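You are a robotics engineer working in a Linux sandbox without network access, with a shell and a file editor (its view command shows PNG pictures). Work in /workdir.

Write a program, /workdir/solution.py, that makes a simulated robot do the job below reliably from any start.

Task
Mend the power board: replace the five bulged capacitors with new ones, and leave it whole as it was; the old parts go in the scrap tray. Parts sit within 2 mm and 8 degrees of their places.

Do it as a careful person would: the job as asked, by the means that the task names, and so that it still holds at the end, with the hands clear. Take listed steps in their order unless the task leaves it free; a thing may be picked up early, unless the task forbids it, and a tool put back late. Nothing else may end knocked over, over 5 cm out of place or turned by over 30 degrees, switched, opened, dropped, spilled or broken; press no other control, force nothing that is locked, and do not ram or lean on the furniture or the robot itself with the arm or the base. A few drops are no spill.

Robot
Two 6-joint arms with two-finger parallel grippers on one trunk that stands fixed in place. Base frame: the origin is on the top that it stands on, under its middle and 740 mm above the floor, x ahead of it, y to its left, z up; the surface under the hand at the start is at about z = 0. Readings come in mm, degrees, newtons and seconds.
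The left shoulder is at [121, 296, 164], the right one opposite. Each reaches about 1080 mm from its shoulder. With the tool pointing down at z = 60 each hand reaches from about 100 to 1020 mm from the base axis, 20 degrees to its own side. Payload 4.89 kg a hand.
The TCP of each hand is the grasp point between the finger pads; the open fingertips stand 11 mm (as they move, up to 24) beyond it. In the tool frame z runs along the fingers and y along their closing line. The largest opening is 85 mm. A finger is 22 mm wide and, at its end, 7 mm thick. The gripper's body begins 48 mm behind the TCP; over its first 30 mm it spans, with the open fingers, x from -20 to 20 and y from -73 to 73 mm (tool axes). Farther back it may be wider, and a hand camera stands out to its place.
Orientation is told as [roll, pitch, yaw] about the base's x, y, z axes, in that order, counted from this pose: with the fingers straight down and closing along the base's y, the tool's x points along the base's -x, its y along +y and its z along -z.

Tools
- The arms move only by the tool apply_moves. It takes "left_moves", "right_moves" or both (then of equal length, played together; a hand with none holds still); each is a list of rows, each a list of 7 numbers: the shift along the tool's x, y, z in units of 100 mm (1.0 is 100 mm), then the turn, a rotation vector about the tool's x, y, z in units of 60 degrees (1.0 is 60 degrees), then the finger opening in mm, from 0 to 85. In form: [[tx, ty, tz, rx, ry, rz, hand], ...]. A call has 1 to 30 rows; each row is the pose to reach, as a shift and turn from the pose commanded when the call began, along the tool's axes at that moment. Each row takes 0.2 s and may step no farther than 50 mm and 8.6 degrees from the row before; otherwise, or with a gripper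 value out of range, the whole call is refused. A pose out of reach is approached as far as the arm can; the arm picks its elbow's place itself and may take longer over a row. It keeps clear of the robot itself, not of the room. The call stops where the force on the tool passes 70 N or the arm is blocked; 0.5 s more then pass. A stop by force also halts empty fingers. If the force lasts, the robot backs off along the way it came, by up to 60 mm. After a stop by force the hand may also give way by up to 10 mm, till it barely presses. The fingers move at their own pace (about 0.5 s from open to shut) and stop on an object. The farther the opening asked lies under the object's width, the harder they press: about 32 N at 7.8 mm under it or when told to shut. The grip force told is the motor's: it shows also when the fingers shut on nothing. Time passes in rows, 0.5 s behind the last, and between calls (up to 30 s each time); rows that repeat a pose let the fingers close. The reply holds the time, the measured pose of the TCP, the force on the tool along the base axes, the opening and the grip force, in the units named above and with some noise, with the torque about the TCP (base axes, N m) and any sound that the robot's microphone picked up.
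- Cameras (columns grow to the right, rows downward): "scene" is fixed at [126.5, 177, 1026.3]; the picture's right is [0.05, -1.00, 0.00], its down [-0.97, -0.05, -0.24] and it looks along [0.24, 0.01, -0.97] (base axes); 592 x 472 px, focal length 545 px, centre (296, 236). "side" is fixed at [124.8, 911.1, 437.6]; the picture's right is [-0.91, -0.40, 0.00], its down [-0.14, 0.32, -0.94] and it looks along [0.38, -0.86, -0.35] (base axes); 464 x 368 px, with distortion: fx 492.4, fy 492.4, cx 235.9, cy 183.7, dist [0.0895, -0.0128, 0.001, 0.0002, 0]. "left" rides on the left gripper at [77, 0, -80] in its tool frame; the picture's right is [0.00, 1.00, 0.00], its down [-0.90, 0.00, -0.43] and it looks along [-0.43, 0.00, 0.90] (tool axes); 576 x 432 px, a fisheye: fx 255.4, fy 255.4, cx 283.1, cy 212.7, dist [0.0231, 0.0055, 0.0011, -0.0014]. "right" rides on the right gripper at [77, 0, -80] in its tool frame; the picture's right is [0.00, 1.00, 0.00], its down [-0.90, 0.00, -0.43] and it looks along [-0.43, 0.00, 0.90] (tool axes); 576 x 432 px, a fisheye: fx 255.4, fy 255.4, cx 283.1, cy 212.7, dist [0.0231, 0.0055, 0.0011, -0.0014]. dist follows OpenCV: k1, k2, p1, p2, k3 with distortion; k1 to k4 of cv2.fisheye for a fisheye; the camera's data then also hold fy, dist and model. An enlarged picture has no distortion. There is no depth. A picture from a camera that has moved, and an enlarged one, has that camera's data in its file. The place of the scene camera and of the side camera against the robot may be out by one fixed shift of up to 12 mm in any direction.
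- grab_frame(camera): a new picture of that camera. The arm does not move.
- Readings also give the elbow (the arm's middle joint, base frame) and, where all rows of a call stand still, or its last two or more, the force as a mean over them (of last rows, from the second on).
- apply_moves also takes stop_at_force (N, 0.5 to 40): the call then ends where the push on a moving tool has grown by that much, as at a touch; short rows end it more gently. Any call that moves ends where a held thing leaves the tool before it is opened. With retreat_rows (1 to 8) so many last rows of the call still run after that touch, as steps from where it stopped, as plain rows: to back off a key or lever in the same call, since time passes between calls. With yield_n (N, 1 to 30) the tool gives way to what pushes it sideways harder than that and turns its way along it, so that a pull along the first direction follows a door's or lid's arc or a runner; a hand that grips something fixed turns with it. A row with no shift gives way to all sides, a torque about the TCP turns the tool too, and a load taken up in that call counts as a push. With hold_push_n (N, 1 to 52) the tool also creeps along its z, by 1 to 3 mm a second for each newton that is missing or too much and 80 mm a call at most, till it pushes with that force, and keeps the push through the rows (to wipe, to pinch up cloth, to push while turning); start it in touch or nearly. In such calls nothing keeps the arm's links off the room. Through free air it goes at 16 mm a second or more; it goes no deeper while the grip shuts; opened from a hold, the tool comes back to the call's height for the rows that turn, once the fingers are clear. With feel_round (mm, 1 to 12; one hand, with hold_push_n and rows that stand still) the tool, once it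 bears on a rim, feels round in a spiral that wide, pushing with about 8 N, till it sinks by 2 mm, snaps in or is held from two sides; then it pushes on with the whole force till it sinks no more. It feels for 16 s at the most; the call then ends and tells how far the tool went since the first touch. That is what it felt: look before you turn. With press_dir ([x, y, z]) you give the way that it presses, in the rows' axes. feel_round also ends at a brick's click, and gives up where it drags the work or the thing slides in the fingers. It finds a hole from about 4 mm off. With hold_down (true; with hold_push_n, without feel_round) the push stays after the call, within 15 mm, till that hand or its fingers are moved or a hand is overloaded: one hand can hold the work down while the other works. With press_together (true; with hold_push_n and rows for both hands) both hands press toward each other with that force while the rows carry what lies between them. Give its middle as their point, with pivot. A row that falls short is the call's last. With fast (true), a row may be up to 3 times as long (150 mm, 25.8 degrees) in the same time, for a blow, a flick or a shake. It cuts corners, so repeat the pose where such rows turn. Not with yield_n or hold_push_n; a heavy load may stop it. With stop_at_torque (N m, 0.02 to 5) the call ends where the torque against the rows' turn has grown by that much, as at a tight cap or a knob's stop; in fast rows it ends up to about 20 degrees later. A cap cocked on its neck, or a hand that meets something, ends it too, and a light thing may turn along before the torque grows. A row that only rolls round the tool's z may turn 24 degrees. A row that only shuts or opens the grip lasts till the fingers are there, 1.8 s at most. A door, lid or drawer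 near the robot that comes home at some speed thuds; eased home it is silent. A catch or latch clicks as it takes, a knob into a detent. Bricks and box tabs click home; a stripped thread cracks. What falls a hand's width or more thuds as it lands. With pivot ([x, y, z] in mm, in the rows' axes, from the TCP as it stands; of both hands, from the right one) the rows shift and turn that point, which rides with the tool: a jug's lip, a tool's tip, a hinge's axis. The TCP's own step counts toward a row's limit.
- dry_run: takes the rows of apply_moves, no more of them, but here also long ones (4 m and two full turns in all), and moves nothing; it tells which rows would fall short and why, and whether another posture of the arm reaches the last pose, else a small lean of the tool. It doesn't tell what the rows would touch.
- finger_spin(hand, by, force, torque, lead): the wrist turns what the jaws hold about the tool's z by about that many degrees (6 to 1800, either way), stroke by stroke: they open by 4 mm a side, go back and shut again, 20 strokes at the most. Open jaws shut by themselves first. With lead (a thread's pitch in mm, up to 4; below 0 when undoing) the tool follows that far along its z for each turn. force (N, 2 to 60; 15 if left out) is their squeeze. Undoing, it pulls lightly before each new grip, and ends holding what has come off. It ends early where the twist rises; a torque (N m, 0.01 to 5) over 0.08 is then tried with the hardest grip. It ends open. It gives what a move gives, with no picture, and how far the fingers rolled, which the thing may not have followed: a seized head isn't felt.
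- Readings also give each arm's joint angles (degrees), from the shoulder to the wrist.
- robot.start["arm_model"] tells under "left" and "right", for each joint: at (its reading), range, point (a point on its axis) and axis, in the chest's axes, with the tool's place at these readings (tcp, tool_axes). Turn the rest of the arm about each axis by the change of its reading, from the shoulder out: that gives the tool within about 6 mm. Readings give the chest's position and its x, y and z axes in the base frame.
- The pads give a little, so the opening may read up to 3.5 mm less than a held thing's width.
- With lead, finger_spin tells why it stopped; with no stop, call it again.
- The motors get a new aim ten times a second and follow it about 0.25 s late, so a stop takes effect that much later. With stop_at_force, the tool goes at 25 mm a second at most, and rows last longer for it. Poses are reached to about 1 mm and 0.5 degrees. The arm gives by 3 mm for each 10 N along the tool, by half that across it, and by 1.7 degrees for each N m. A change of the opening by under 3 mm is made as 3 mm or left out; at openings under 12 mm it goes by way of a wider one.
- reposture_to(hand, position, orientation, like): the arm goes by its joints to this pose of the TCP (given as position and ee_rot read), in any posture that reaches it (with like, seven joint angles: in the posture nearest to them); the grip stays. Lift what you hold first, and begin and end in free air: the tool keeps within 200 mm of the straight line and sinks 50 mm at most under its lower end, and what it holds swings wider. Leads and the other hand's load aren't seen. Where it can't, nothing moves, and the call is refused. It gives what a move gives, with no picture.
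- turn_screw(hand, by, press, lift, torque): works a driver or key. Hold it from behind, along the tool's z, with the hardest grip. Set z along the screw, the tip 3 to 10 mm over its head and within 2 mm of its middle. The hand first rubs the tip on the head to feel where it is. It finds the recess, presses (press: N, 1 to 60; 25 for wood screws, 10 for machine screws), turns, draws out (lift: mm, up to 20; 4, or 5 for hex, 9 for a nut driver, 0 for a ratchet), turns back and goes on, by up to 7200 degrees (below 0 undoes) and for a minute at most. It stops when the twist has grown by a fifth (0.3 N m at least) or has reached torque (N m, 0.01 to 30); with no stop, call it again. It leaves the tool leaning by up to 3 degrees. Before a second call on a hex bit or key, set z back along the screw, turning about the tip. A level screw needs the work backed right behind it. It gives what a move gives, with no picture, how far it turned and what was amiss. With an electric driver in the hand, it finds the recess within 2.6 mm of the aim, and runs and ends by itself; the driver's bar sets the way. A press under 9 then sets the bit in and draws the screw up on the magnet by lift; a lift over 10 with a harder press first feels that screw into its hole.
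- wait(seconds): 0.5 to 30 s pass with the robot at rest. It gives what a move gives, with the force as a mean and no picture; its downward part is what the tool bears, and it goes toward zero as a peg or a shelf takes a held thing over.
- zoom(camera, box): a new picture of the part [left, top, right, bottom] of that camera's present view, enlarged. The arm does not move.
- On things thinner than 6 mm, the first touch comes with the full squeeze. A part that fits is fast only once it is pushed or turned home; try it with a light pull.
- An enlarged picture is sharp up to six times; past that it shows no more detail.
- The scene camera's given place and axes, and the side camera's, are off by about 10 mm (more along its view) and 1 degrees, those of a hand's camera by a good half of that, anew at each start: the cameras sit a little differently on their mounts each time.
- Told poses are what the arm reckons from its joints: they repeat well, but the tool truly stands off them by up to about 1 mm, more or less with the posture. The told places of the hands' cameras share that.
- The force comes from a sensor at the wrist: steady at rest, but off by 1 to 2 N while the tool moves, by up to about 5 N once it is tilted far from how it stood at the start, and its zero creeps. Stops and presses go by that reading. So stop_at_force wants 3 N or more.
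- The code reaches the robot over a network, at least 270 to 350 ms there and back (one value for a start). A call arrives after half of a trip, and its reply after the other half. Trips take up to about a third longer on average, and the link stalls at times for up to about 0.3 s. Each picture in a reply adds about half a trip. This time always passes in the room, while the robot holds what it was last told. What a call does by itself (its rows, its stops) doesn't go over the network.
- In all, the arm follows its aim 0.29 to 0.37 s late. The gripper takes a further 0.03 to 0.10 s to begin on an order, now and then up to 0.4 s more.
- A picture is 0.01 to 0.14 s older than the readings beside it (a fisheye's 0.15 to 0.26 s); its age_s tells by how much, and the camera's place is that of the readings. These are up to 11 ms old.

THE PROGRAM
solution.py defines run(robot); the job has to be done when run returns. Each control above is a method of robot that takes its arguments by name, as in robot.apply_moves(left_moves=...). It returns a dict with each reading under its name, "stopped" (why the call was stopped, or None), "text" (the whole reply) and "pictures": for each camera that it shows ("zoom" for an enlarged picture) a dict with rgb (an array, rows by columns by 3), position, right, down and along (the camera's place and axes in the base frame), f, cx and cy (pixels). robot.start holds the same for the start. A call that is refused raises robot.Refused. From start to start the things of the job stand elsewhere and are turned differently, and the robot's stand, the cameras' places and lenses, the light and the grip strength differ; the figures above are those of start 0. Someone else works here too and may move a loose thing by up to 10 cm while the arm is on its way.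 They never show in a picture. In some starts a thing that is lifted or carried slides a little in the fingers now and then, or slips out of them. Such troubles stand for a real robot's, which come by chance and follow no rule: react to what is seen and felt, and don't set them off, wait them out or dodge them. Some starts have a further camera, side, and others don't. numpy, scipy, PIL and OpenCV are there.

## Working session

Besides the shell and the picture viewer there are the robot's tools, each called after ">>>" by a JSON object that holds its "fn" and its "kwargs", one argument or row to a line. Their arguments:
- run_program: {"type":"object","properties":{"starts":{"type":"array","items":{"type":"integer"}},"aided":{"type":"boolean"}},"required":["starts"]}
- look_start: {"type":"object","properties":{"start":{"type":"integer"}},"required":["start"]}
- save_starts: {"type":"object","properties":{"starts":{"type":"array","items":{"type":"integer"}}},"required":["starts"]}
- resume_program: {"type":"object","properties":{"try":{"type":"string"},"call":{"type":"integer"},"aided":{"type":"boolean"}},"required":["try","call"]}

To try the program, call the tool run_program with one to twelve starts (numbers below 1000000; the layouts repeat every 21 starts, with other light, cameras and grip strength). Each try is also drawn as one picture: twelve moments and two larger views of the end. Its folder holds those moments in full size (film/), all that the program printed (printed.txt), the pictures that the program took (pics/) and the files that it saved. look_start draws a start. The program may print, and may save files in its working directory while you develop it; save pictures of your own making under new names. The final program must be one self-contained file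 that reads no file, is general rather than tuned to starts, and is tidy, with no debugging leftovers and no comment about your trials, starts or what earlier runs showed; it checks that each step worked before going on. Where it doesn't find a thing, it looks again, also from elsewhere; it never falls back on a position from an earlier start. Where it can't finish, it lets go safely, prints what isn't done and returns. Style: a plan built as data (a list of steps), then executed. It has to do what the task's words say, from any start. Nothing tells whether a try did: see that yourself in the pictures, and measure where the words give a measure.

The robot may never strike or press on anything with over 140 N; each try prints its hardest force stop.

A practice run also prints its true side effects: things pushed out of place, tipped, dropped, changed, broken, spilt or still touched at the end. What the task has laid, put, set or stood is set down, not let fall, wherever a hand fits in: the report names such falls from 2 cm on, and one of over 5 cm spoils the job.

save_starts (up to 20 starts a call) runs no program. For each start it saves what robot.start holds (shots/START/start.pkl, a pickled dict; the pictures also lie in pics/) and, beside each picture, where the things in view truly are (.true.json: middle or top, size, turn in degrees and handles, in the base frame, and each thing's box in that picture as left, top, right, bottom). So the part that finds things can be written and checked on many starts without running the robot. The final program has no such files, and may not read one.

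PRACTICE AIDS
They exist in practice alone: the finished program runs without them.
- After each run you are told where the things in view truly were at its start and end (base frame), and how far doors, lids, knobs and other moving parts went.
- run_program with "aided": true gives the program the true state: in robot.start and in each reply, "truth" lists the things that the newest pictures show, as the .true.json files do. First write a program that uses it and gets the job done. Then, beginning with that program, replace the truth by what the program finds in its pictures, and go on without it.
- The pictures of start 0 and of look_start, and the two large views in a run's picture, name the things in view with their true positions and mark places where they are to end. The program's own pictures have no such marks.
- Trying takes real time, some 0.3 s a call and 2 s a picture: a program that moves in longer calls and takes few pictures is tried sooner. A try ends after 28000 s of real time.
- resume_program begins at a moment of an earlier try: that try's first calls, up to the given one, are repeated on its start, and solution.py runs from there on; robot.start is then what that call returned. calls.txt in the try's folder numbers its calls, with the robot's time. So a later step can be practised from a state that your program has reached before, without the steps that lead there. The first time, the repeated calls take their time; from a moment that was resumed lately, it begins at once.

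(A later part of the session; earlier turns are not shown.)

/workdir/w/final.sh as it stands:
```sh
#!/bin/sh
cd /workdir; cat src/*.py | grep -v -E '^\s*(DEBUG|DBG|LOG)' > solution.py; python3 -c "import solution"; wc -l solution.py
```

>>> {"fn": "run_program", "kwargs": {
  "starts": [25,26,36,27,28,29,32,33],
  "aided": true
}}

```text
start 25: the program ran to its end; ended at 3283 s after 1915 calls; force stops 0; side effects: rc old3 on the floor; rc old2 was dropped, not set down; picture: runs/042_start25/film.png
truly, at the start (base frame, mm): new capacitor middle [399.0, 15.0, 19.0], turned -175.0 degrees; new capacitor middle [151.0, 240.0, 23.0], turned 171.0 degrees; new capacitor middle [341.0, 298.0, 15.0], turned 122.0 degrees; new capacitor middle [299.0, 382.0, 15.0], turned 125.0 degrees; new capacitor middle [279.0, 442.0, 11.0], turned -35.0 degrees; bulged capacitor middle [332.0, 108.0, 35.0], turned -90.0 degrees; bulged capacitor middle [272.0, 108.0, 35.0], turned -90.0 degrees; bulged capacitor middle [340.0, 48.0, 30.0], turned -90.0 degrees; bulged capacitor middle [292.0, 48.0, 30.0], turned -90.0 degrees; bulged capacitor middle [262.0, 2.0, 30.0], turned -90.0 degrees; scrap top [300.0, -136.0, 8.0], turned -90.0 degrees; recap leaflet middle [563.0, 54.0, 133.0], turned -91.0 degrees; power board middle [300.0, 86.0, 37.0], turned -90.0 degrees; recap kit mat middle [300.0, 86.0, 6.0], turned -90.0 degrees; microfibre cloth middle [285.0, 562.0, 15.0], its own corners [[369.0, 530.0, 9.0], [307.0, 585.0, 1.0], [165.0, 610.0, 1.0], [307.0, 459.0, 1.0]], 26% lying open; scrap tray middle [300.0, -136.0, 17.0], turned -90.0 degrees
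truly, at the end (base frame, mm): new capacitor middle [273.0, 109.0, 35.0], turned -90.0 degrees; new capacitor middle [333.0, 109.0, 35.0], turned -90.0 degrees; new capacitor middle [341.0, 49.0, 30.0], turned -90.0 degrees; new capacitor middle [263.0, 3.0, 30.0], turned -90.0 degrees; new capacitor middle [293.0, 49.0, 30.0], turned -90.0 degrees; bulged capacitor middle [347.0, -100.0, 23.0], turned -89.0 degrees; bulged capacitor middle [250.0, -112.0, 23.0], turned -91.0 degrees; bulged capacitor middle [363.0, -136.0, 19.0], turned 64.0 degrees; bulged capacitor middle [-591.0, 114.0, -729.0], turned -21.0 degrees; bulged capacitor middle [239.0, -164.0, 19.0], turned -125.0 degrees; scrap top [301.0, -135.0, 8.0], turned -90.0 degrees; power board middle [301.0, 87.0, 37.0], turned -90.0 degrees; recap kit mat middle [301.0, 87.0, 6.0], turned -90.0 degrees; recap leaflet middle [563.0, 54.0, 133.0], turned -91.0 degrees; scrap tray middle [301.0, -135.0, 17.0], turned -90.0 degrees
fit a new C3: a part is not where it was
fit a new C5: a part is not where it was
Not done: the new parts are in, but 1 of the old ones cannot be found anywhere.
END clock 3283.0 cpu 371 calls 1915 pics 569

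start 26: the program ran to its end; ended at 1349 s after 723 calls; force stops 0; side effects: none; picture: runs/042_start26/film.png
truly, at the start (base frame, mm): new capacitor middle [462.0, 247.0, 19.0], turned 74.0 degrees; new capacitor middle [251.0, 223.0, 19.0], turned -21.0 degrees; new capacitor middle [509.0, 308.0, 11.0], turned 112.0 degrees; new capacitor middle [235.0, 431.0, 11.0], turned -22.0 degrees; new capacitor middle [264.0, 344.0, 20.0], turned 170.0 degrees; bulged capacitor middle [382.0, 108.0, 35.0], turned -90.0 degrees; bulged capacitor middle [322.0, 108.0, 35.0], turned -90.0 degrees; bulged capacitor middle [390.0, 48.0, 30.0], turned -90.0 degrees; bulged capacitor middle [342.0, 48.0, 30.0], turned -90.0 degrees; bulged capacitor middle [312.0, 2.0, 30.0], turned -90.0 degrees; scrap top [350.0, -136.0, 8.0], turned -90.0 degrees; recap leaflet middle [627.0, 45.0, 133.0], turned -92.0 degrees; power board middle [350.0, 86.0, 37.0], turned -90.0 degrees; recap kit mat middle [350.0, 86.0, 6.0], turned -90.0 degrees; scrap tray middle [350.0, -136.0, 17.0], turned -90.0 degrees; microfibre cloth middle [335.0, 562.0, 15.0], its own corners [[419.0, 530.0, 9.0], [357.0, 585.0, 1.0], [215.0, 610.0, 1.0], [357.0, 459.0, 1.0]], 26% lying open
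truly, at the end (base frame, mm): new capacitor middle [323.0, 109.0, 35.0], turned -90.0 degrees; new capacitor middle [383.0, 109.0, 35.0], turned -90.0 degrees; new capacitor middle [343.0, 49.0, 30.0], turned -90.0 degrees; new capacitor middle [313.0, 3.0, 30.0], turned -90.0 degrees; new capacitor middle [391.0, 49.0, 30.0], turned -90.0 degrees; bulged capacitor middle [367.0, -161.0, 23.0], turned -90.0 degrees; bulged capacitor middle [421.0, -163.0, 31.0], turned -38.0 degrees; bulged capacitor middle [366.0, -97.0, 19.0], turned -120.0 degrees; bulged capacitor middle [294.0, -159.0, 19.0], turned -60.0 degrees; bulged capacitor middle [289.0, -100.0, 19.0], turned -120.0 degrees; scrap top [351.0, -135.0, 8.0], turned -90.0 degrees; power board middle [351.0, 87.0, 37.0], turned -90.0 degrees; recap kit mat middle [351.0, 87.0, 6.0], turned -90.0 degrees; scrap tray middle [351.0, -135.0, 17.0], turned -90.0 degrees; recap leaflet middle [627.0, 45.0, 133.0], turned -92.0 degrees
fit a new C1: the arm was held up on its way
fit a new C1: the part slipped out of the fingers
All five capacitors are replaced, and the old ones lie in the tray.
END clock 1349.0 cpu 169 calls 723 pics 180

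start 36: the program ran to its end; ended at 1434 s after 765 calls; force stops 0; side effects: rc old4 was dropped, not set down; rc old1 was dropped, not set down; picture: runs/042_start36/film.png
truly, at the start (base frame, mm): new capacitor middle [462.0, 146.0, 22.0], turned -5.0 degrees; new capacitor middle [355.0, 388.0, 19.0], turned -175.0 degrees; new capacitor middle [421.0, 357.0, 15.0], turned 70.0 degrees; new capacitor middle [190.0, 433.0, 11.0], turned -7.0 degrees; new capacitor middle [285.0, 320.0, 22.0], turned 180.0 degrees; bulged capacitor middle [332.0, 108.0, 35.0], turned -90.0 degrees; bulged capacitor middle [272.0, 108.0, 35.0], turned -90.0 degrees; bulged capacitor middle [340.0, 48.0, 30.0], turned -90.0 degrees; bulged capacitor middle [292.0, 48.0, 30.0], turned -90.0 degrees; bulged capacitor middle [262.0, 2.0, 30.0], turned -90.0 degrees; scrap top [300.0, -136.0, 8.0], turned -90.0 degrees; recap leaflet middle [576.0, 97.0, 133.0], turned -89.0 degrees; power board middle [300.0, 86.0, 37.0], turned -90.0 degrees; recap kit mat middle [300.0, 86.0, 6.0], turned -90.0 degrees; scrap tray middle [300.0, -136.0, 17.0], turned -90.0 degrees; microfibre cloth middle [285.0, 562.0, 15.0], its own corners [[369.0, 530.0, 9.0], [307.0, 585.0, 1.0], [165.0, 610.0, 1.0], [307.0, 459.0, 1.0]], 26% lying open
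truly, at the end (base frame, mm): new capacitor middle [273.0, 109.0, 35.0], turned -90.0 degrees; new capacitor middle [333.0, 110.0, 35.0], turned -90.0 degrees; new capacitor middle [293.0, 49.0, 30.0], turned -90.0 degrees; new capacitor middle [263.0, 3.0, 30.0], turned -90.0 degrees; new capacitor middle [341.0, 49.0, 30.0], turned -90.0 degrees; bulged capacitor middle [351.0, -159.0, 23.0], turned -151.0 degrees; bulged capacitor middle [279.0, -110.0, 23.0], turned -43.0 degrees; bulged capacitor middle [348.0, -86.0, 19.0], turned 118.0 degrees; bulged capacitor middle [241.0, -97.0, 19.0], turned -119.0 degrees; bulged capacitor middle [223.0, -160.0, 19.0], turned 175.0 degrees; scrap top [301.0, -135.0, 8.0], turned -90.0 degrees; power board middle [301.0, 87.0, 37.0], turned -90.0 degrees; recap kit mat middle [301.0, 87.0, 6.0], turned -90.0 degrees; recap leaflet middle [577.0, 96.0, 133.0], turned -89.0 degrees; scrap tray middle [301.0, -135.0, 17.0], turned -90.0 degrees
All five capacitors are replaced, and the old ones lie in the tray.
END clock 1433.8 cpu 183 calls 765 pics 188

start 27: the program ran to its end; ended at 1211 s after 674 calls; force stops 0; side effects: none; picture: runs/042_start27/film.png
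truly, at the start (base frame, mm): new capacitor middle [509.0, 38.0, 15.0], turned -130.0 degrees; new capacitor middle [279.0, 142.0, 19.0], turned 132.0 degrees; new capacitor middle [503.0, 273.0, 13.0], turned -5.0 degrees; new capacitor middle [337.0, 273.0, 15.0], turned -148.0 degrees; new capacitor middle [277.0, 205.0, 15.0], turned 79.0 degrees; bulged capacitor middle [382.0, 8.0, 35.0], turned -90.0 degrees; bulged capacitor middle [322.0, 8.0, 35.0], turned -90.0 degrees; bulged capacitor middle [390.0, -52.0, 30.0], turned -90.0 degrees; bulged capacitor middle [342.0, -52.0, 30.0], turned -90.0 degrees; bulged capacitor middle [312.0, -98.0, 30.0], turned -90.0 degrees; scrap top [350.0, -236.0, 8.0], turned -90.0 degrees; recap leaflet middle [633.0, -73.0, 133.0], turned -92.0 degrees; microfibre cloth middle [335.0, 462.0, 15.0], its own corners [[419.0, 430.0, 9.0], [357.0, 485.0, 1.0], [215.0, 510.0, 1.0], [357.0, 359.0, 1.0]], 26% lying open; power board middle [350.0, -14.0, 37.0], turned -90.0 degrees; scrap tray middle [350.0, -236.0, 17.0], turned -90.0 degrees; recap kit mat middle [350.0, -14.0, 6.0], turned -90.0 degrees
truly, at the end (base frame, mm): new capacitor middle [323.0, 9.0, 35.0], turned -90.0 degrees; new capacitor middle [383.0, 9.0, 35.0], turned -90.0 degrees; new capacitor middle [343.0, -51.0, 30.0], turned -90.0 degrees; new capacitor middle [391.0, -51.0, 30.0], turned -90.0 degrees; new capacitor middle [313.0, -97.0, 30.0], turned -90.0 degrees; bulged capacitor middle [288.0, -273.0, 23.0], turned 120.0 degrees; bulged capacitor middle [361.0, -212.0, 23.0], turned -91.0 degrees; bulged capacitor middle [401.0, -273.0, 19.0], turned -120.0 degrees; bulged capacitor middle [409.0, -210.0, 19.0], turned -120.0 degrees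; bulged capacitor middle [323.0, -235.0, 19.0], turned 165.0 degrees; scrap top [351.0, -236.0, 8.0], turned -90.0 degrees; power board middle [351.0, -13.0, 37.0], turned -90.0 degrees; recap kit mat middle [351.0, -13.0, 6.0], turned -90.0 degrees; recap leaflet middle [633.0, -73.0, 133.0], turned -92.0 degrees; scrap tray middle [351.0, -236.0, 17.0], turned -90.0 degrees
fit a new C5: the part slipped out of the fingers
All five capacitors are replaced, and the old ones lie in the tray.
END clock 1211.3 cpu 146 calls 674 pics 160

start 28: the program ran to its end; ended at 1345 s after 722 calls; force stops 0; side effects: rc old2 was dropped, not set down; picture: runs/042_start28/film.png
truly, at the start (base frame, mm): new capacitor middle [454.0, 188.0, 19.0], turned -6.0 degrees; new capacitor middle [187.0, 202.0, 15.0], turned -19.0 degrees; new capacitor middle [409.0, 374.0, 11.0], turned 128.0 degrees; new capacitor middle [259.0, 325.0, 15.0], turned -118.0 degrees; new capacitor middle [324.0, 351.0, 15.0], turned 165.0 degrees; bulged capacitor middle [382.0, 58.0, 35.0], turned -90.0 degrees; bulged capacitor middle [322.0, 58.0, 35.0], turned -90.0 degrees; bulged capacitor middle [390.0, -2.0, 30.0], turned -90.0 degrees; bulged capacitor middle [342.0, -2.0, 30.0], turned -90.0 degrees; bulged capacitor middle [312.0, -48.0, 30.0], turned -90.0 degrees; scrap top [350.0, -186.0, 8.0], turned -90.0 degrees; recap leaflet middle [619.0, -60.0, 133.0], turned -91.0 degrees; power board middle [350.0, 36.0, 37.0], turned -90.0 degrees; recap kit mat middle [350.0, 36.0, 6.0], turned -90.0 degrees; scrap tray middle [350.0, -186.0, 17.0], turned -90.0 degrees; microfibre cloth middle [335.0, 512.0, 15.0], its own corners [[419.0, 480.0, 9.0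], [357.0, 535.0, 1.0], [215.0, 560.0, 1.0], [357.0, 409.0, 1.0]], 26% lying open
truly, at the end (base frame, mm): new capacitor middle [383.0, 59.0, 35.0], turned -90.0 degrees; new capacitor middle [323.0, 59.0, 35.0], turned -90.0 degrees; new capacitor middle [313.0, -47.0, 30.0], turned -90.0 degrees; new capacitor middle [343.0, -1.0, 30.0], turned -90.0 degrees; new capacitor middle [391.0, -1.0, 30.0], turned -90.0 degrees; bulged capacitor middle [326.0, -189.0, 23.0], turned 120.0 degrees; bulged capacitor middle [355.0, -233.0, 23.0], turned -75.0 degrees; bulged capacitor middle [410.0, -173.0, 19.0], turned -121.0 degrees; bulged capacitor middle [275.0, -195.0, 19.0], turned -162.0 degrees; bulged capacitor middle [301.0, -149.0, 19.0], turned 60.0 degrees; scrap top [351.0, -185.0, 8.0], turned -90.0 degrees; power board middle [351.0, 37.0, 37.0], turned -90.0 degrees; recap kit mat middle [351.0, 37.0, 6.0], turned -90.0 degrees; scrap tray middle [351.0, -185.0, 17.0], turned -90.0 degrees; recap leaflet middle [619.0, -60.0, 133.0], turned -91.0 degrees
All five capacitors are replaced, and the old ones lie in the tray.
END clock 1344.6 cpu 137 calls 722 pics 167

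start 29: the program ran to its end; ended at 1153 s after 598 calls; force stops 0; side effects: none; picture: runs/042_start29/film.png
truly, at the start (base frame, mm): new capacitor middle [427.0, 236.0, 19.0], turned -23.0 degrees; new capacitor middle [398.0, 411.0, 23.0], turned 106.0 degrees; new capacitor middle [135.0, 265.0, 11.0], turned 118.0 degrees; new capacitor middle [232.0, 454.0, 11.0], turned -68.0 degrees; new capacitor middle [186.0, 298.0, 15.0], turned 32.0 degrees; bulged capacitor middle [332.0, 108.0, 35.0], turned -90.0 degrees; bulged capacitor middle [272.0, 108.0, 35.0], turned -90.0 degrees; bulged capacitor middle [340.0, 48.0, 30.0], turned -90.0 degrees; bulged capacitor middle [292.0, 48.0, 30.0], turned -90.0 degrees; bulged capacitor middle [262.0, 2.0, 30.0], turned -90.0 degrees; scrap top [300.0, -136.0, 8.0], turned -90.0 degrees; recap leaflet middle [573.0, 71.0, 133.0], turned -90.0 degrees; power board middle [300.0, 86.0, 37.0], turned -90.0 degrees; recap kit mat middle [300.0, 86.0, 6.0], turned -90.0 degrees; microfibre cloth middle [285.0, 562.0, 15.0], its own corners [[369.0, 530.0, 9.0], [307.0, 585.0, 1.0], [165.0, 610.0, 1.0], [307.0, 459.0, 1.0]], 26% lying open; scrap tray middle [300.0, -136.0, 17.0], turned -90.0 degrees
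truly, at the end (base frame, mm): new capacitor middle [273.0, 109.0, 35.0], turned -90.0 degrees; new capacitor middle [333.0, 109.0, 35.0], turned -90.0 degrees; new capacitor middle [341.0, 49.0, 30.0], turned -90.0 degrees; new capacitor middle [263.0, 3.0, 30.0], turned -90.0 degrees; new capacitor middle [293.0, 49.0, 30.0], turned -90.0 degrees; bulged capacitor middle [350.0, -155.0, 23.0], turned 180.0 degrees; bulged capacitor middle [335.0, -98.0, 23.0], turned -172.0 degrees; bulged capacitor middle [302.0, -127.0, 19.0], turned -126.0 degrees; bulged capacitor middle [241.0, -156.0, 19.0], turned -150.0 degrees; bulged capacitor middle [293.0, -181.0, 19.0], turned -144.0 degrees; scrap top [301.0, -135.0, 8.0], turned -90.0 degrees; power board middle [301.0, 87.0, 37.0], turned -90.0 degrees; recap kit mat middle [301.0, 87.0, 6.0], turned -90.0 degrees; recap leaflet middle [573.0, 71.0, 133.0], turned -90.0 degrees; scrap tray middle [301.0, -135.0, 17.0], turned -90.0 degrees
All five capacitors are replaced, and the old ones lie in the tray.
END clock 1152.7 cpu 139 calls 598 pics 139

start 32: the program ran to its end; ended at 14465 s after 8781 calls; force stops 0; side effects: none; picture: runs/042_start32/film.png
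truly, at the start (base frame, mm): new capacitor middle [503.0, 98.0, 17.0], turned 130.0 degrees; new capacitor middle [278.0, 207.0, 19.0], turned 89.0 degrees; new capacitor middle [466.0, 334.0, 15.0], turned 165.0 degrees; new capacitor middle [226.0, 316.0, 15.0], turned -44.0 degrees; new capacitor middle [306.0, 390.0, 11.0], turned -45.0 degrees; bulged capacitor middle [382.0, 58.0, 35.0], turned -90.0 degrees; bulged capacitor middle [322.0, 58.0, 35.0], turned -90.0 degrees; bulged capacitor middle [390.0, -2.0, 30.0], turned -90.0 degrees; bulged capacitor middle [342.0, -2.0, 30.0], turned -90.0 degrees; bulged capacitor middle [312.0, -48.0, 30.0], turned -90.0 degrees; scrap top [350.0, -186.0, 8.0], turned -90.0 degrees; recap leaflet middle [622.0, 18.0, 133.0], turned -94.0 degrees; power board middle [350.0, 36.0, 37.0], turned -90.0 degrees; microfibre cloth middle [335.0, 512.0, 15.0], its own corners [[419.0, 480.0, 9.0], [357.0, 535.0, 1.0], [215.0, 560.0, 1.0], [357.0, 409.0, 1.0]], 26% lying open; recap kit mat middle [350.0, 36.0, 6.0], turned -90.0 degrees; scrap tray middle [350.0, -186.0, 17.0], turned -90.0 degrees
truly, at the end (base frame, mm): new capacitor middle [323.0, 59.0, 35.0], turned -90.0 degrees; new capacitor middle [383.0, 59.0, 35.0], turned -90.0 degrees; new capacitor middle [739.0, 272.0, 10.0], turned 0.0 degrees; new capacitor middle [391.0, -1.0, 30.0], turned -90.0 degrees; new capacitor middle [343.0, -1.0, 30.0], turned -90.0 degrees; bulged capacitor middle [393.0, -167.0, 23.0], turned -150.0 degrees; bulged capacitor middle [302.0, -164.0, 23.0], turned 1.0 degrees; bulged capacitor middle [341.0, -201.0, 19.0], turned -98.0 degrees; bulged capacitor middle [381.0, -201.0, 19.0], turned -117.0 degrees; bulged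 capacitor middle [288.0, -224.0, 19.0], turned -60.0 degrees; scrap top [350.0, -185.0, 8.0], turned -90.0 degrees; power board middle [351.0, 37.0, 37.0], turned -90.0 degrees; recap kit mat middle [351.0, 37.0, 6.0], turned -90.0 degrees; recap leaflet middle [622.0, 18.0, 133.0], turned -94.0 degrees; scrap tray middle [350.0, -185.0, 17.0], turned -90.0 degrees
fit a new C5: no small new part is in sight
fit a new C5: no small new part is in sight
fit a new C5: no small new part is in sight
fit a new C5: no small new part is in sight
fit a new C5: no small new part is in sight
fit a new C5: no small new part is in sight
fit a new C5: no small new part is in sight
fit a new C5: no small new part is in sight
fit a new C5: no small new part is in sight
fit a new C5: no small new part is in sight
fit a new C5: no small new part is in sight
Not done: fit a new C5; check the new C1 once more; check the new C2 once more; check the new C3 once more; check the new C4 once more; withdraw
END clock 14464.9 cpu 1884 calls 8781 pics 2819

start 33: the program ran to its end; ended at 2405 s after 1285 calls; force stops 0; side effects: none; picture: runs/042_start33/film.png
truly, at the start (base frame, mm): new capacitor middle [510.0, -109.0, 15.0], turned 19.0 degrees; new capacitor middle [293.0, 102.0, 25.0], turned -111.0 degrees; new capacitor middle [404.0, 244.0, 15.0], turned 92.0 degrees; new capacitor middle [240.0, 295.0, 11.0], turned -111.0 degrees; new capacitor middle [227.0, 252.0, 15.0], turned 36.0 degrees; bulged capacitor middle [382.0, -42.0, 35.0], turned -90.0 degrees; bulged capacitor middle [322.0, -42.0, 35.0], turned -90.0 degrees; bulged capacitor middle [390.0, -102.0, 30.0], turned -90.0 degrees; bulged capacitor middle [342.0, -102.0, 30.0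], turned -90.0 degrees; bulged capacitor middle [312.0, -148.0, 30.0], turned -90.0 degrees; scrap top [350.0, -286.0, 8.0], turned -90.0 degrees; recap leaflet middle [625.0, -64.0, 133.0], turned -90.0 degrees; power board middle [350.0, -64.0, 37.0], turned -90.0 degrees; microfibre cloth middle [335.0, 412.0, 15.0], its own corners [[419.0, 380.0, 9.0], [357.0, 435.0, 1.0], [215.0, 460.0, 1.0], [356.0, 309.0, 1.0]], 26% lying open; scrap tray middle [350.0, -286.0, 17.0], turned -90.0 degrees; recap kit mat middle [350.0, -64.0, 6.0], turned -90.0 degrees
truly, at the end (base frame, mm): new capacitor middle [323.0, -41.0, 35.0], turned -90.0 degrees; new capacitor middle [383.0, -41.0, 35.0], turned -90.0 degrees; new capacitor middle [391.0, -101.0, 30.0], turned -90.0 degrees; new capacitor middle [314.0, -147.0, 30.0], turned -90.0 degrees; new capacitor middle [343.0, -101.0, 30.0], turned -90.0 degrees; bulged capacitor middle [295.0, -260.0, 23.0], turned 91.0 degrees; bulged capacitor middle [387.0, -259.0, 23.0], turned -149.0 degrees; bulged capacitor middle [409.0, -311.0, 19.0], turned 120.0 degrees; bulged capacitor middle [339.0, -289.0, 19.0], turned -96.0 degrees; bulged capacitor middle [283.0, -320.0, 19.0], turned 0.0 degrees; scrap top [351.0, -286.0, 8.0], turned -90.0 degrees; power board middle [351.0, -63.0, 37.0], turned -90.0 degrees; recap kit mat middle [351.0, -63.0, 6.0], turned -90.0 degrees; recap leaflet middle [625.0, -64.0, 133.0], turned -90.0 degrees; scrap tray middle [351.0, -286.0, 17.0], turned -90.0 degrees; microfibre cloth middle [335.0, 412.0, 14.0], its own corners [[419.0, 380.0, 9.0], [357.0, 435.0, 1.0], [215.0, 460.0, 1.0], [356.0, 309.0, 1.0]], 26% lying open
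fit a new C1: the part slipped out of the fingers
All five capacitors are replaced, and the old ones lie in the tray.
END clock 2404.8 cpu 469 calls 1285 pics 360
```

```bash
cd /workdir && sh w/final.sh; L=runs/042_start32/log.txt; n=$(grep -n "DROP <new small" $L | cut -d: -f1 | head -3 | tr '\n' ' '); echo $n; grep -n "DROP <new" $L | cut -c1-120; m=$(grep -n -m1 "spots any" $L | cut -d: -f1); sed -n "$((m-12)),$((m+40))p" $L | cut -c1-170; echo == 33;  L=runs/042_start33/log.txt; grep -E "DROP|spots|found|PRINT" $L | cut -c1-150 | sed -n 8,75p
```

```text
1679 solution.py
237 286
147:[  832 c470 p134] DROP <new large [405.  210.8 110. ] tilt 0.3 hd 71 sc 0.97>
172:[  927 c517 p144] DROP <new large [477.8 153.7  43.7] tilt 91.2 hd 90 sc 0.89>
237:[ 1176 c636 p168] DROP <new small [465.5 329.4  43.1] tilt 90.1 hd -36 sc 0.80>
286:[ 1371 c730 p187] DROP <new small [437.9 270.7  42.6] tilt 58.5 hd -87 sc 0.96>
[  276 c157 p47] tray [ 221.72    1.21   -0.      0.     -0.   -179.55] 940
[  276 c158 p47] set_down <old small [ 302.2 -149.9   19. ] tilt 89.4 hd -30 sc 0.84> cost 23.90 body 10.06 fingers 1.09 slant 54.00
[  276 c158 p47] DROP <old small [ 362.9 -194.7   73.2] tilt 60.9 hd -29 sc 0.84>
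[  284 c160 p47] PRINT put the old C4 in the tray: dropped on purpose
[  286 c161 p47] STEP put the old C4 in the tray
[  289 c164 p48] spots old [[ 283. -227.   15.]]
[  303 c173 p51] found <old small [ 290.3 -223.4   19. ] tilt 90.0 hd 29 sc 0.81> [(0.81, 's')]
[  310 c176 p52] spots old []
[  314 c179 p53] spots old []
[  318 c182 p54] spots old []
[  324 c185 p55] spots old []
[  330 c188 p56] spots old []
[  334 c191 p57] spots any [[ 385. -207.   15.] [ 277.   38.   15.] [ 315.  106.   25.] [ 314.   36.   25.] [ 314.  -34.   25.] [ 385.  106.   25.] [ 384.   36.   25.] [ 
[  346 c200 p60] found <old small [ 383.6 -203.6   19.2] tilt 90.1 hd -28 sc 0.81> [(0.81, 's')]
[  346 c200 p60] STEP put the old C3 in the tray
[  346 c201 p60] take <old small [390.1  -2.3  33. ] tilt 0.0 hd -110 sc 0.00> cost 4.07 opening 34.00 slant 35.02 lean 35.00 roll 0.00 refused 0
[  354 c203 p61] confirm <old small [391.2  -2.4  32.6] tilt 0.5 hd -26 sc 0.91> [ 1.09 -0.11 -0.43] 0.47 1.00
[  358 c205 p61] grip 21.60 22.00 31.70 [-0.1, 2.4, 1.6]
[  358 c206 p61]    heard: pop
[  361 c206 p61] draw False -0.40
[  370 c210 p62] tray [221.04   1.35  -0.    -0.    -0.     0.28] 1644
[  370 c211 p62] set_down <old small [ 290.4 -173.    19.4] tilt 89.4 hd -0 sc 0.91> cost 31.24 body 8.42 fingers 1.09 slant 54.00
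[  370 c211 p62] DROP <old small [ 321.1 -187.2   55.9] tilt 76.5 hd -5 sc 0.91>
[  378 c213 p62] PRINT put the old C3 in the tray: dropped on purpose
[  380 c214 p62] STEP put the old C3 in the tray
[  384 c217 p63] spots old [[ 283. -226.   15.] [ 348. -199.   15.]]
[  398 c226 p66] found <old small [ 290.4 -223.4   19.1] tilt 90.0 hd 29 sc 0.80> [(0.8, 's')]
[  410 c235 p69] found <old small [ 383.4 -203.9   18.8] tilt 90.8 hd -28 sc 0.80> <old small [ 290.2 -223.    19. ] tilt 90.6 hd 30 sc 0.78> <old small [ 343.3 -202.3   
[  410 c235 p69] STEP put the old C2 in the tray
[  410 c236 p69] take <old large [322.4  58.1  38. ] tilt 0.0 hd -110 sc 0.00> cost 3.56 opening 42.00 slant 35.04 lean 35.00 roll -0.00 refused 0
[  418 c238 p70] confirm <old large [322.5  57.6  37.9] tilt 0.2 hd 34 sc 0.92> [ 0.13 -0.49 -0.08] 0.26 1.00
[  423 c240 p70] grip 29.90 30.00 31.90 [2.4, 1.9, 2.1]
[  423 c241 p70]    heard: pop
[  426 c241 p70] draw False -0.80
[  428 c243 p70] DROP <old large [372.5 -82.7  98. ] tilt 31.5 hd 59 sc 0.92>
[  435 c245 p70] PRINT put the old C2 in the tray: dropped on purpose
[  435 c245 p70] STEP put the old C2 in the tray
[  439 c248 p71] spots old [[ 283. -225.   15.] [ 346. -199.   15.] [ 348.  -83.   15.]]
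[  452 c257 p74] found <old small [ 290.5 -223.3   19. ] tilt 89.8 hd 29 sc 0.82> [(0.82, 's'), (0.17, 's')]
[  465 c266 p77] found <old small [ 383.4 -204.    19.1] tilt 90.8 hd -28 sc 0.81> <old small [ 290.3 -223.    19.2] tilt 90.5 hd 30 sc 0.78> <old small [ 343.4 -202.3   
[  480 c275 p80] found <old large [353.9 -95.2  30.9] tilt 49.7 hd -100 sc 0.71> [(0.71, 'l')]
[  480 c276 p80] take <old large [353.9 -95.2  30.9] tilt 49.7 hd -100 sc 0.71> cost 1.19 opening 42.00 slant 5.26 lean 55.00 roll -0.00 refused 0
[  487 c278 p81] confirm <old large [354.3 -95.9  30.8] tilt 49.7 hd -100 sc 0.91> [ 0.39 -0.68 -0.12] 0.06 1.00
[  491 c280 p81] grip 29.60 30.00 31.50 [0.1, -0.4, 0.9]
[  496 c284 p82] tray [222.74   1.15  -0.    -0.    -0.     0.08] 1896
[  496 c285 p82]    right hand would fall short: row 15 (row 15: the arm would meet the robot's body; short by 17.0 mm and 0.0 degrees; no clear posture reaches the last 
[  496 c286 p82] set_down <old large [ 302.3 -162.6   22.8] tilt 89.8 hd 90 sc 0.91> cost 31.84 body 10.65 fingers 4.95 slant 35.00
[  506 c288 p83] held <old large [-8.4 -0.5 23.7] tilt 125.9 hd -0 sc 0.91> [-0.74 -0.49  0.43] 0.71 [0.91 0.9 ]
[  508 c290 p83]   stopped: the force on the tool changed by as much as was asked; the commanded p
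[  511 c290 p83] down [ 0.09  0.21 -0.29] [-0.2, -0.2, 1.0]
[  515 c292 p83] STEP put the old C1 in the tray
[  515 c293 p83] take <old large [382.4  57.7  38. ] tilt 0.0 hd -110 sc 0.00> cost 5.55 opening 42.00 slant 35.03 lean 35.00 roll 0.00 refused 0
[  521 c295 p84] confirm <old large [382.7  57.8  37.7] tilt 0.3 hd -26 sc 0.88> [ 0.26  0.07 -0.27] 0.27 1.00
== 33
[  144 c78 p22] spots old [[ 333.   -3.   15.] [ 314.  -77.   15.] [ 390. -163.   15.] [ 293. -109.   15.] [ 407.   42.   15.] [ 293. -169.   15.] [ 5
[  156 c87 p25] found [] []
[  168 c96 p28] found [] [(0.11, 's'), (0.21, 's'), (0.14, 's')]
[  183 c105 p31] found [] [(0.04, 's'), (0.1, 's'), (0.26, 's'), (0.18, 'l'), (0.23, 'l'), (0.26, 's'), (0.31, 'l')]
[  207 c114 p34] found [] [(0.14, 's'), (0.33, 's'), (0.35, 's'), (0.07, 's'), (0.34, 's'), (0.25, 'l')]
[  227 c123 p37] found [] []
[  239 c132 p40] found [] [(0.0, 'l')]
[  252 c141 p43] found [] [(0.28, 'l'), (0.3, 'l'), (0.34, 'l'), (0.33, 'l'), (0.33, 'l'), (0.09, 's'), (0.11, 'l'), (0.22, 's')]
[  270 c144 p44] spots old [[584. 645.  15.] [569. 616.  15.] [372. 626.  15.] [351. 628.  15.] [297.  50.  15.]]
[  280 c153 p47] found [] [(0.17, 'l'), (0.16, 's'), (0.18, 's'), (-0.02, 's'), (0.15, 'l'), (-0.06, 's'), (-0.05, 'l'), (0.03, 's')]
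[  301 c162 p50] found [] [(0.01, 's'), (0.01, 'l'), (0.02, 's'), (0.01, 's'), (-0.07, 's'), (0.11, 's'), (0.01, 'l'), (0.01, 'l')]
[  323 c171 p53] found [] [(-0.01, 's'), (0.03, 'l'), (0.02, 's'), (0.02, 'l'), (0.03, 'l'), (0.03, 'l'), (0.05, 's'), (0.02, 's')]
[  343 c180 p56] found [] [(0.02, 's'), (0.02, 's'), (0.03, 's'), (0.06, 's'), (0.05, 's'), (0.05, 'l'), (0.05, 'l'), (0.05, 's')]
[  368 c189 p59] found [] []
[  374 c192 p60] spots old [[ 387. -161.   15.] [ 286.  -18.   15.] [ 286.  -95.   15.]]
[  388 c201 p63] found [] []
[  400 c210 p66] found [] [(0.16, 's'), (0.22, 'l'), (0.25, 's'), (0.25, 's')]
[  418 c219 p69] found [] [(0.22, 's')]
[  426 c222 p70] spots old [[ 281. -320.   15.] [ 414.   13.   15.]]
[  438 c232 p73] found <old small [ 282.9 -317.    18.7] tilt 90.0 hd 89 sc 0.81> [(0.81, 's')]
[  463 c243 p75] DROP <old small [ 323.8 -283.3   52.8] tilt 80.2 hd -3 sc 0.88>
[  471 c245 p75] PRINT put the old C4 in the tray: dropped on purpose
[  477 c249 p76] spots old [[ 331.   -2.   15.] [ 304.  -75.   15.] [ 390. -164.   15.] [ 340. -284.   15.] [ 405.   -7.   15.] [ 409.   39.   15.] [ 
[  488 c258 p79] found [] []
[  500 c267 p82] found [] [(0.14, 's'), (0.06, 'l')]
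[  512 c276 p85] found [] [(0.2, 'l'), (0.27, 's'), (0.1, 's'), (0.27, 's')]
[  529 c285 p88] found <old small [ 282.5 -316.4   18.6] tilt 90.2 hd 89 sc 0.86> <old small [ 341.7 -289.9   19. ] tilt 90.2 hd -7 sc 0.87> [(0.86, '
[  548 c293 p89] DROP <old small [ 383.3 -123.9  103.3] tilt 7.7 hd 88 sc 0.64>
[  553 c295 p89] PRINT put the old C3 in the tray: dropped on purpose
[  557 c298 p90] spots old [[ 330.   -1.   15.] [ 392.  -90.   15.] [ 305.  -76.   15.] [ 381. -162.   15.] [ 340. -285.   15.] [ 542. -230.   15.] [ 
[  569 c307 p93] found [] []
[  580 c316 p96] found <old small [388.7 -84.7  28.9] tilt 90.2 hd 91 sc 0.75> [(0.75, 's'), (0.11, 's'), (0.17, 's'), (0.3, 'l')]
[  596 c325 p99] found [] [(0.24, 's')]
[  608 c334 p102] found [] [(0.29, 's')]
[  620 c343 p105] found <old small [ 282.6 -317.1   18.7] tilt 89.9 hd 89 sc 0.66> <old small [ 342.1 -290.4   19. ] tilt 90.1 hd -7 sc 0.86> [(0.66, 
[  681 c370 p110] DROP <old large [ 387.  -262.4  109.3] tilt 90.4 hd -60 sc 0.86>
[  689 c372 p110] PRINT put the old C2 in the tray: dropped on purpose
[  694 c375 p111] spots old [[ 330.    0.   15.] [ 388. -271.   15.] [ 386. -164.   15.] [ 320.  -47.   15.] [ 302.  -74.   15.] [ 340. -285.   15.] [
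[  705 c384 p114] found [] []
[  716 c393 p117] found <old large [ 388.9 -261.5   22.4] tilt 90.3 hd -59 sc 0.68> <old small [ 411.7 -310.3   18.5] tilt 89.4 hd 30 sc 0.78> <old sm
[  730 c402 p120] found [] [(0.27, 's'), (0.23, 's'), (0.27, 's')]
[  746 c411 p123] found [] [(0.11, 's'), (0.12, 's')]
[  758 c420 p126] found [] []
[  770 c429 p129] found [] [(0.17, 'l')]
[  783 c438 p132] found [] []
[  794 c447 p135] found [] [(0.22, 's'), (0.24, 's')]
[  807 c456 p138] found [] []
[  812 c459 p139] spots old [[365. 636.  15.] [318. 644.  15.] [594. 645.  15.] [345. 601.  15.] [568. 637.  15.] [310. 617.  15.] [391. 595.  15.]]
[  823 c468 p142] found [] [(-0.01, 'l'), (0.05, 'l'), (0.05, 'l'), (0.0, 's'), (0.06, 's'), (0.04, 'l'), (0.06, 'l'), (0.02, 's')]
[  841 c477 p145] found [] [(0.05, 's'), (0.05, 'l'), (0.06, 's'), (0.03, 'l'), (0.05, 's'), (0.03, 's'), (0.12, 's'), (0.03, 's')]
[  861 c486 p148] found [] [(0.06, 's'), (0.01, 's'), (0.02, 's'), (0.01, 's'), (-0.12, 's'), (0.03, 'l'), (-0.09, 'l'), (0.01, 's')]
[  882 c495 p151] found [] [(0.03, 'l'), (0.1, 's'), (0.07, 's'), (0.04, 's'), (0.05, 's'), (0.01, 's'), (0.07, 's'), (0.05, 's')]
[  902 c504 p154] found [] [(0.06, 's'), (0.02, 's'), (-0.09, 's'), (-0.0, 'l'), (-0.11, 's'), (0.01, 'l'), (0.01, 's'), (-0.09, 'l')]
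[  922 c513 p157] found [] [(0.09, 'l'), (0.09, 'l'), (0.07, 'l'), (0.04, 'l'), (0.02, 's')]
[  938 c522 p160] found [] [(0.02, 'l'), (-0.0, 'l'), (0.03, 'l'), (0.04, 's'), (0.06, 's'), (0.04, 's'), (0.03, 's')]
[  953 c525 p161] spots old [[ 387. -160.   15.] [ 291. -108.   15.] [ 347.  -10.   15.] [ 285.  -23.   15.]]
[  968 c534 p164] found [] []
[  979 c543 p167] found [] [(0.26, 'l'), (0.11, 's')]
[  996 c552 p170] found [] []
[ 1006 c561 p173] found [] [(0.19, 's'), (0.27, 's'), (0.11, 'l'), (0.08, 'l')]
[ 1017 c564 p174] spots old [[ 324.  -19.   15.] [ 380. -157.   15.] [ 281. -319.   15.] [ 413.   14.   15.] [ 349. -100.   15.] [ 318. -114.   15.] [
[ 1031 c573 p177] found [] []
[ 1043 c582 p180] found <old small [ 283.1 -317.2   19.1] tilt 90.0 hd 89 sc 0.83> [(0.83, 's'), (0.2, 's')]
[ 1062 c590 p181] DROP <old large [ 363.6 -155.4  101. ] tilt 26.4 hd 89 sc 0.82>
[ 1068 c592 p181] PRINT put the old C1 in the tray: dropped on purpose
[ 1073 c595 p182] spots old [[ 387. -270.   15.] [ 331.  -20.   15.] [ 388.  -54.   15.] [ 341. -285.   15.] [ 390. -164.   15.] [ 293. -110.   15.] [
[ 1084 c604 p185] found <old large [ 389.3 -261.1   23. ] tilt 90.4 hd -59 sc 0.74> <old small [ 411.9 -310.1   19. ] tilt 90.3 hd 30 sc 0.80> <old sm
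[ 1102 c613 p188] found <old large [370.5 -44.3  32.9] tilt 89.8 hd -93 sc 0.86> [(0.86, 'l'), (0.29, 's')]
```

```bash
cd /workdir && grep -B7 -A3 "held up" runs/042_start26/log.txt | cut -c1-200; for s in 25 36; do grep -A5 -E "take .* cost 1[3-9][0-9]" runs/042_start$s/log.txt | cut -c1-200; done; for s in 25 26 27 28 29 32 33 36; do echo $s $(stat -c %y runs/042_start$s/printed.txt | cut -c12-19) $(ls -t --time-style=full-iso -l runs/042_start$s/pics | tail -1 | awk '{print $7}' | cut -c1-8); done
```

```text
[  526 c294 p79] PRINT fit a new C1: dropped on purpose
[  529 c295 p79] STEP fit a new C1
[  536 c298 p80] spots new []
[  540 c301 p81] spots new [[560. 491.  15.]]
[  552 c310 p84] found [] []
[  557 c313 p85] spots new [[435. 135.  15.]]
[  561 c318 p86]   stopped: the held thing left the tool; the commanded pose is now the measured o
[  565 c319 p86] PRINT fit a new C1: the arm was held up on its way
[  568 c322 p87] walls 736.00 -528.00
[  568 c322 p87] leaflet [628.04  45.94   0.  ] -92.21 0.79
[  576 c325 p88] leaflet [628.36  45.05   0.  ] -92.19 0.94
[  156 c90 p26] take <old small [267.4 -49.7  16.8] tilt 94.7 hd 19 sc 0.67> cost 134.50 opening 50.29 slant 4.71 lean 90.41 roll 0.08 refused 0
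[  162 c92 p27] confirm <old small [267.4 -49.4  16. ] tilt 94.0 hd 16 sc 0.48> [ 0.    0.34 -0.77] 2.67 0.71
[  167 c94 p27] grip 37.20 38.29 23.80 [0.0, -0.4, 0.8]
[  172 c98 p28] tray [222.6    1.02   0.     0.    -0.   179.81] 0
[  172 c99 p28] set_down <old small [ 239.3 -159.6   19.3] tilt 90.0 hd -39 sc 0.48> cost 14.19 body 13.23 fingers 8.41 slant 1.00
[  180 c101 p29] held <old small [ 3.5 -0.2 22.5] tilt 96.7 hd -111 sc 0.86> [-1.94  0.12  2.99] 6.35 [0.38 0.86]
25 14:02:17 00:00:00
26 13:09:47 00:00:00
27 13:04:25 00:00:00
28 13:08:46 00:00:00
29 13:03:25 00:00:00
32 19:29:19 00:00:00
33 13:40:45 00:00:00
36 13:11:19 00:00:00
```

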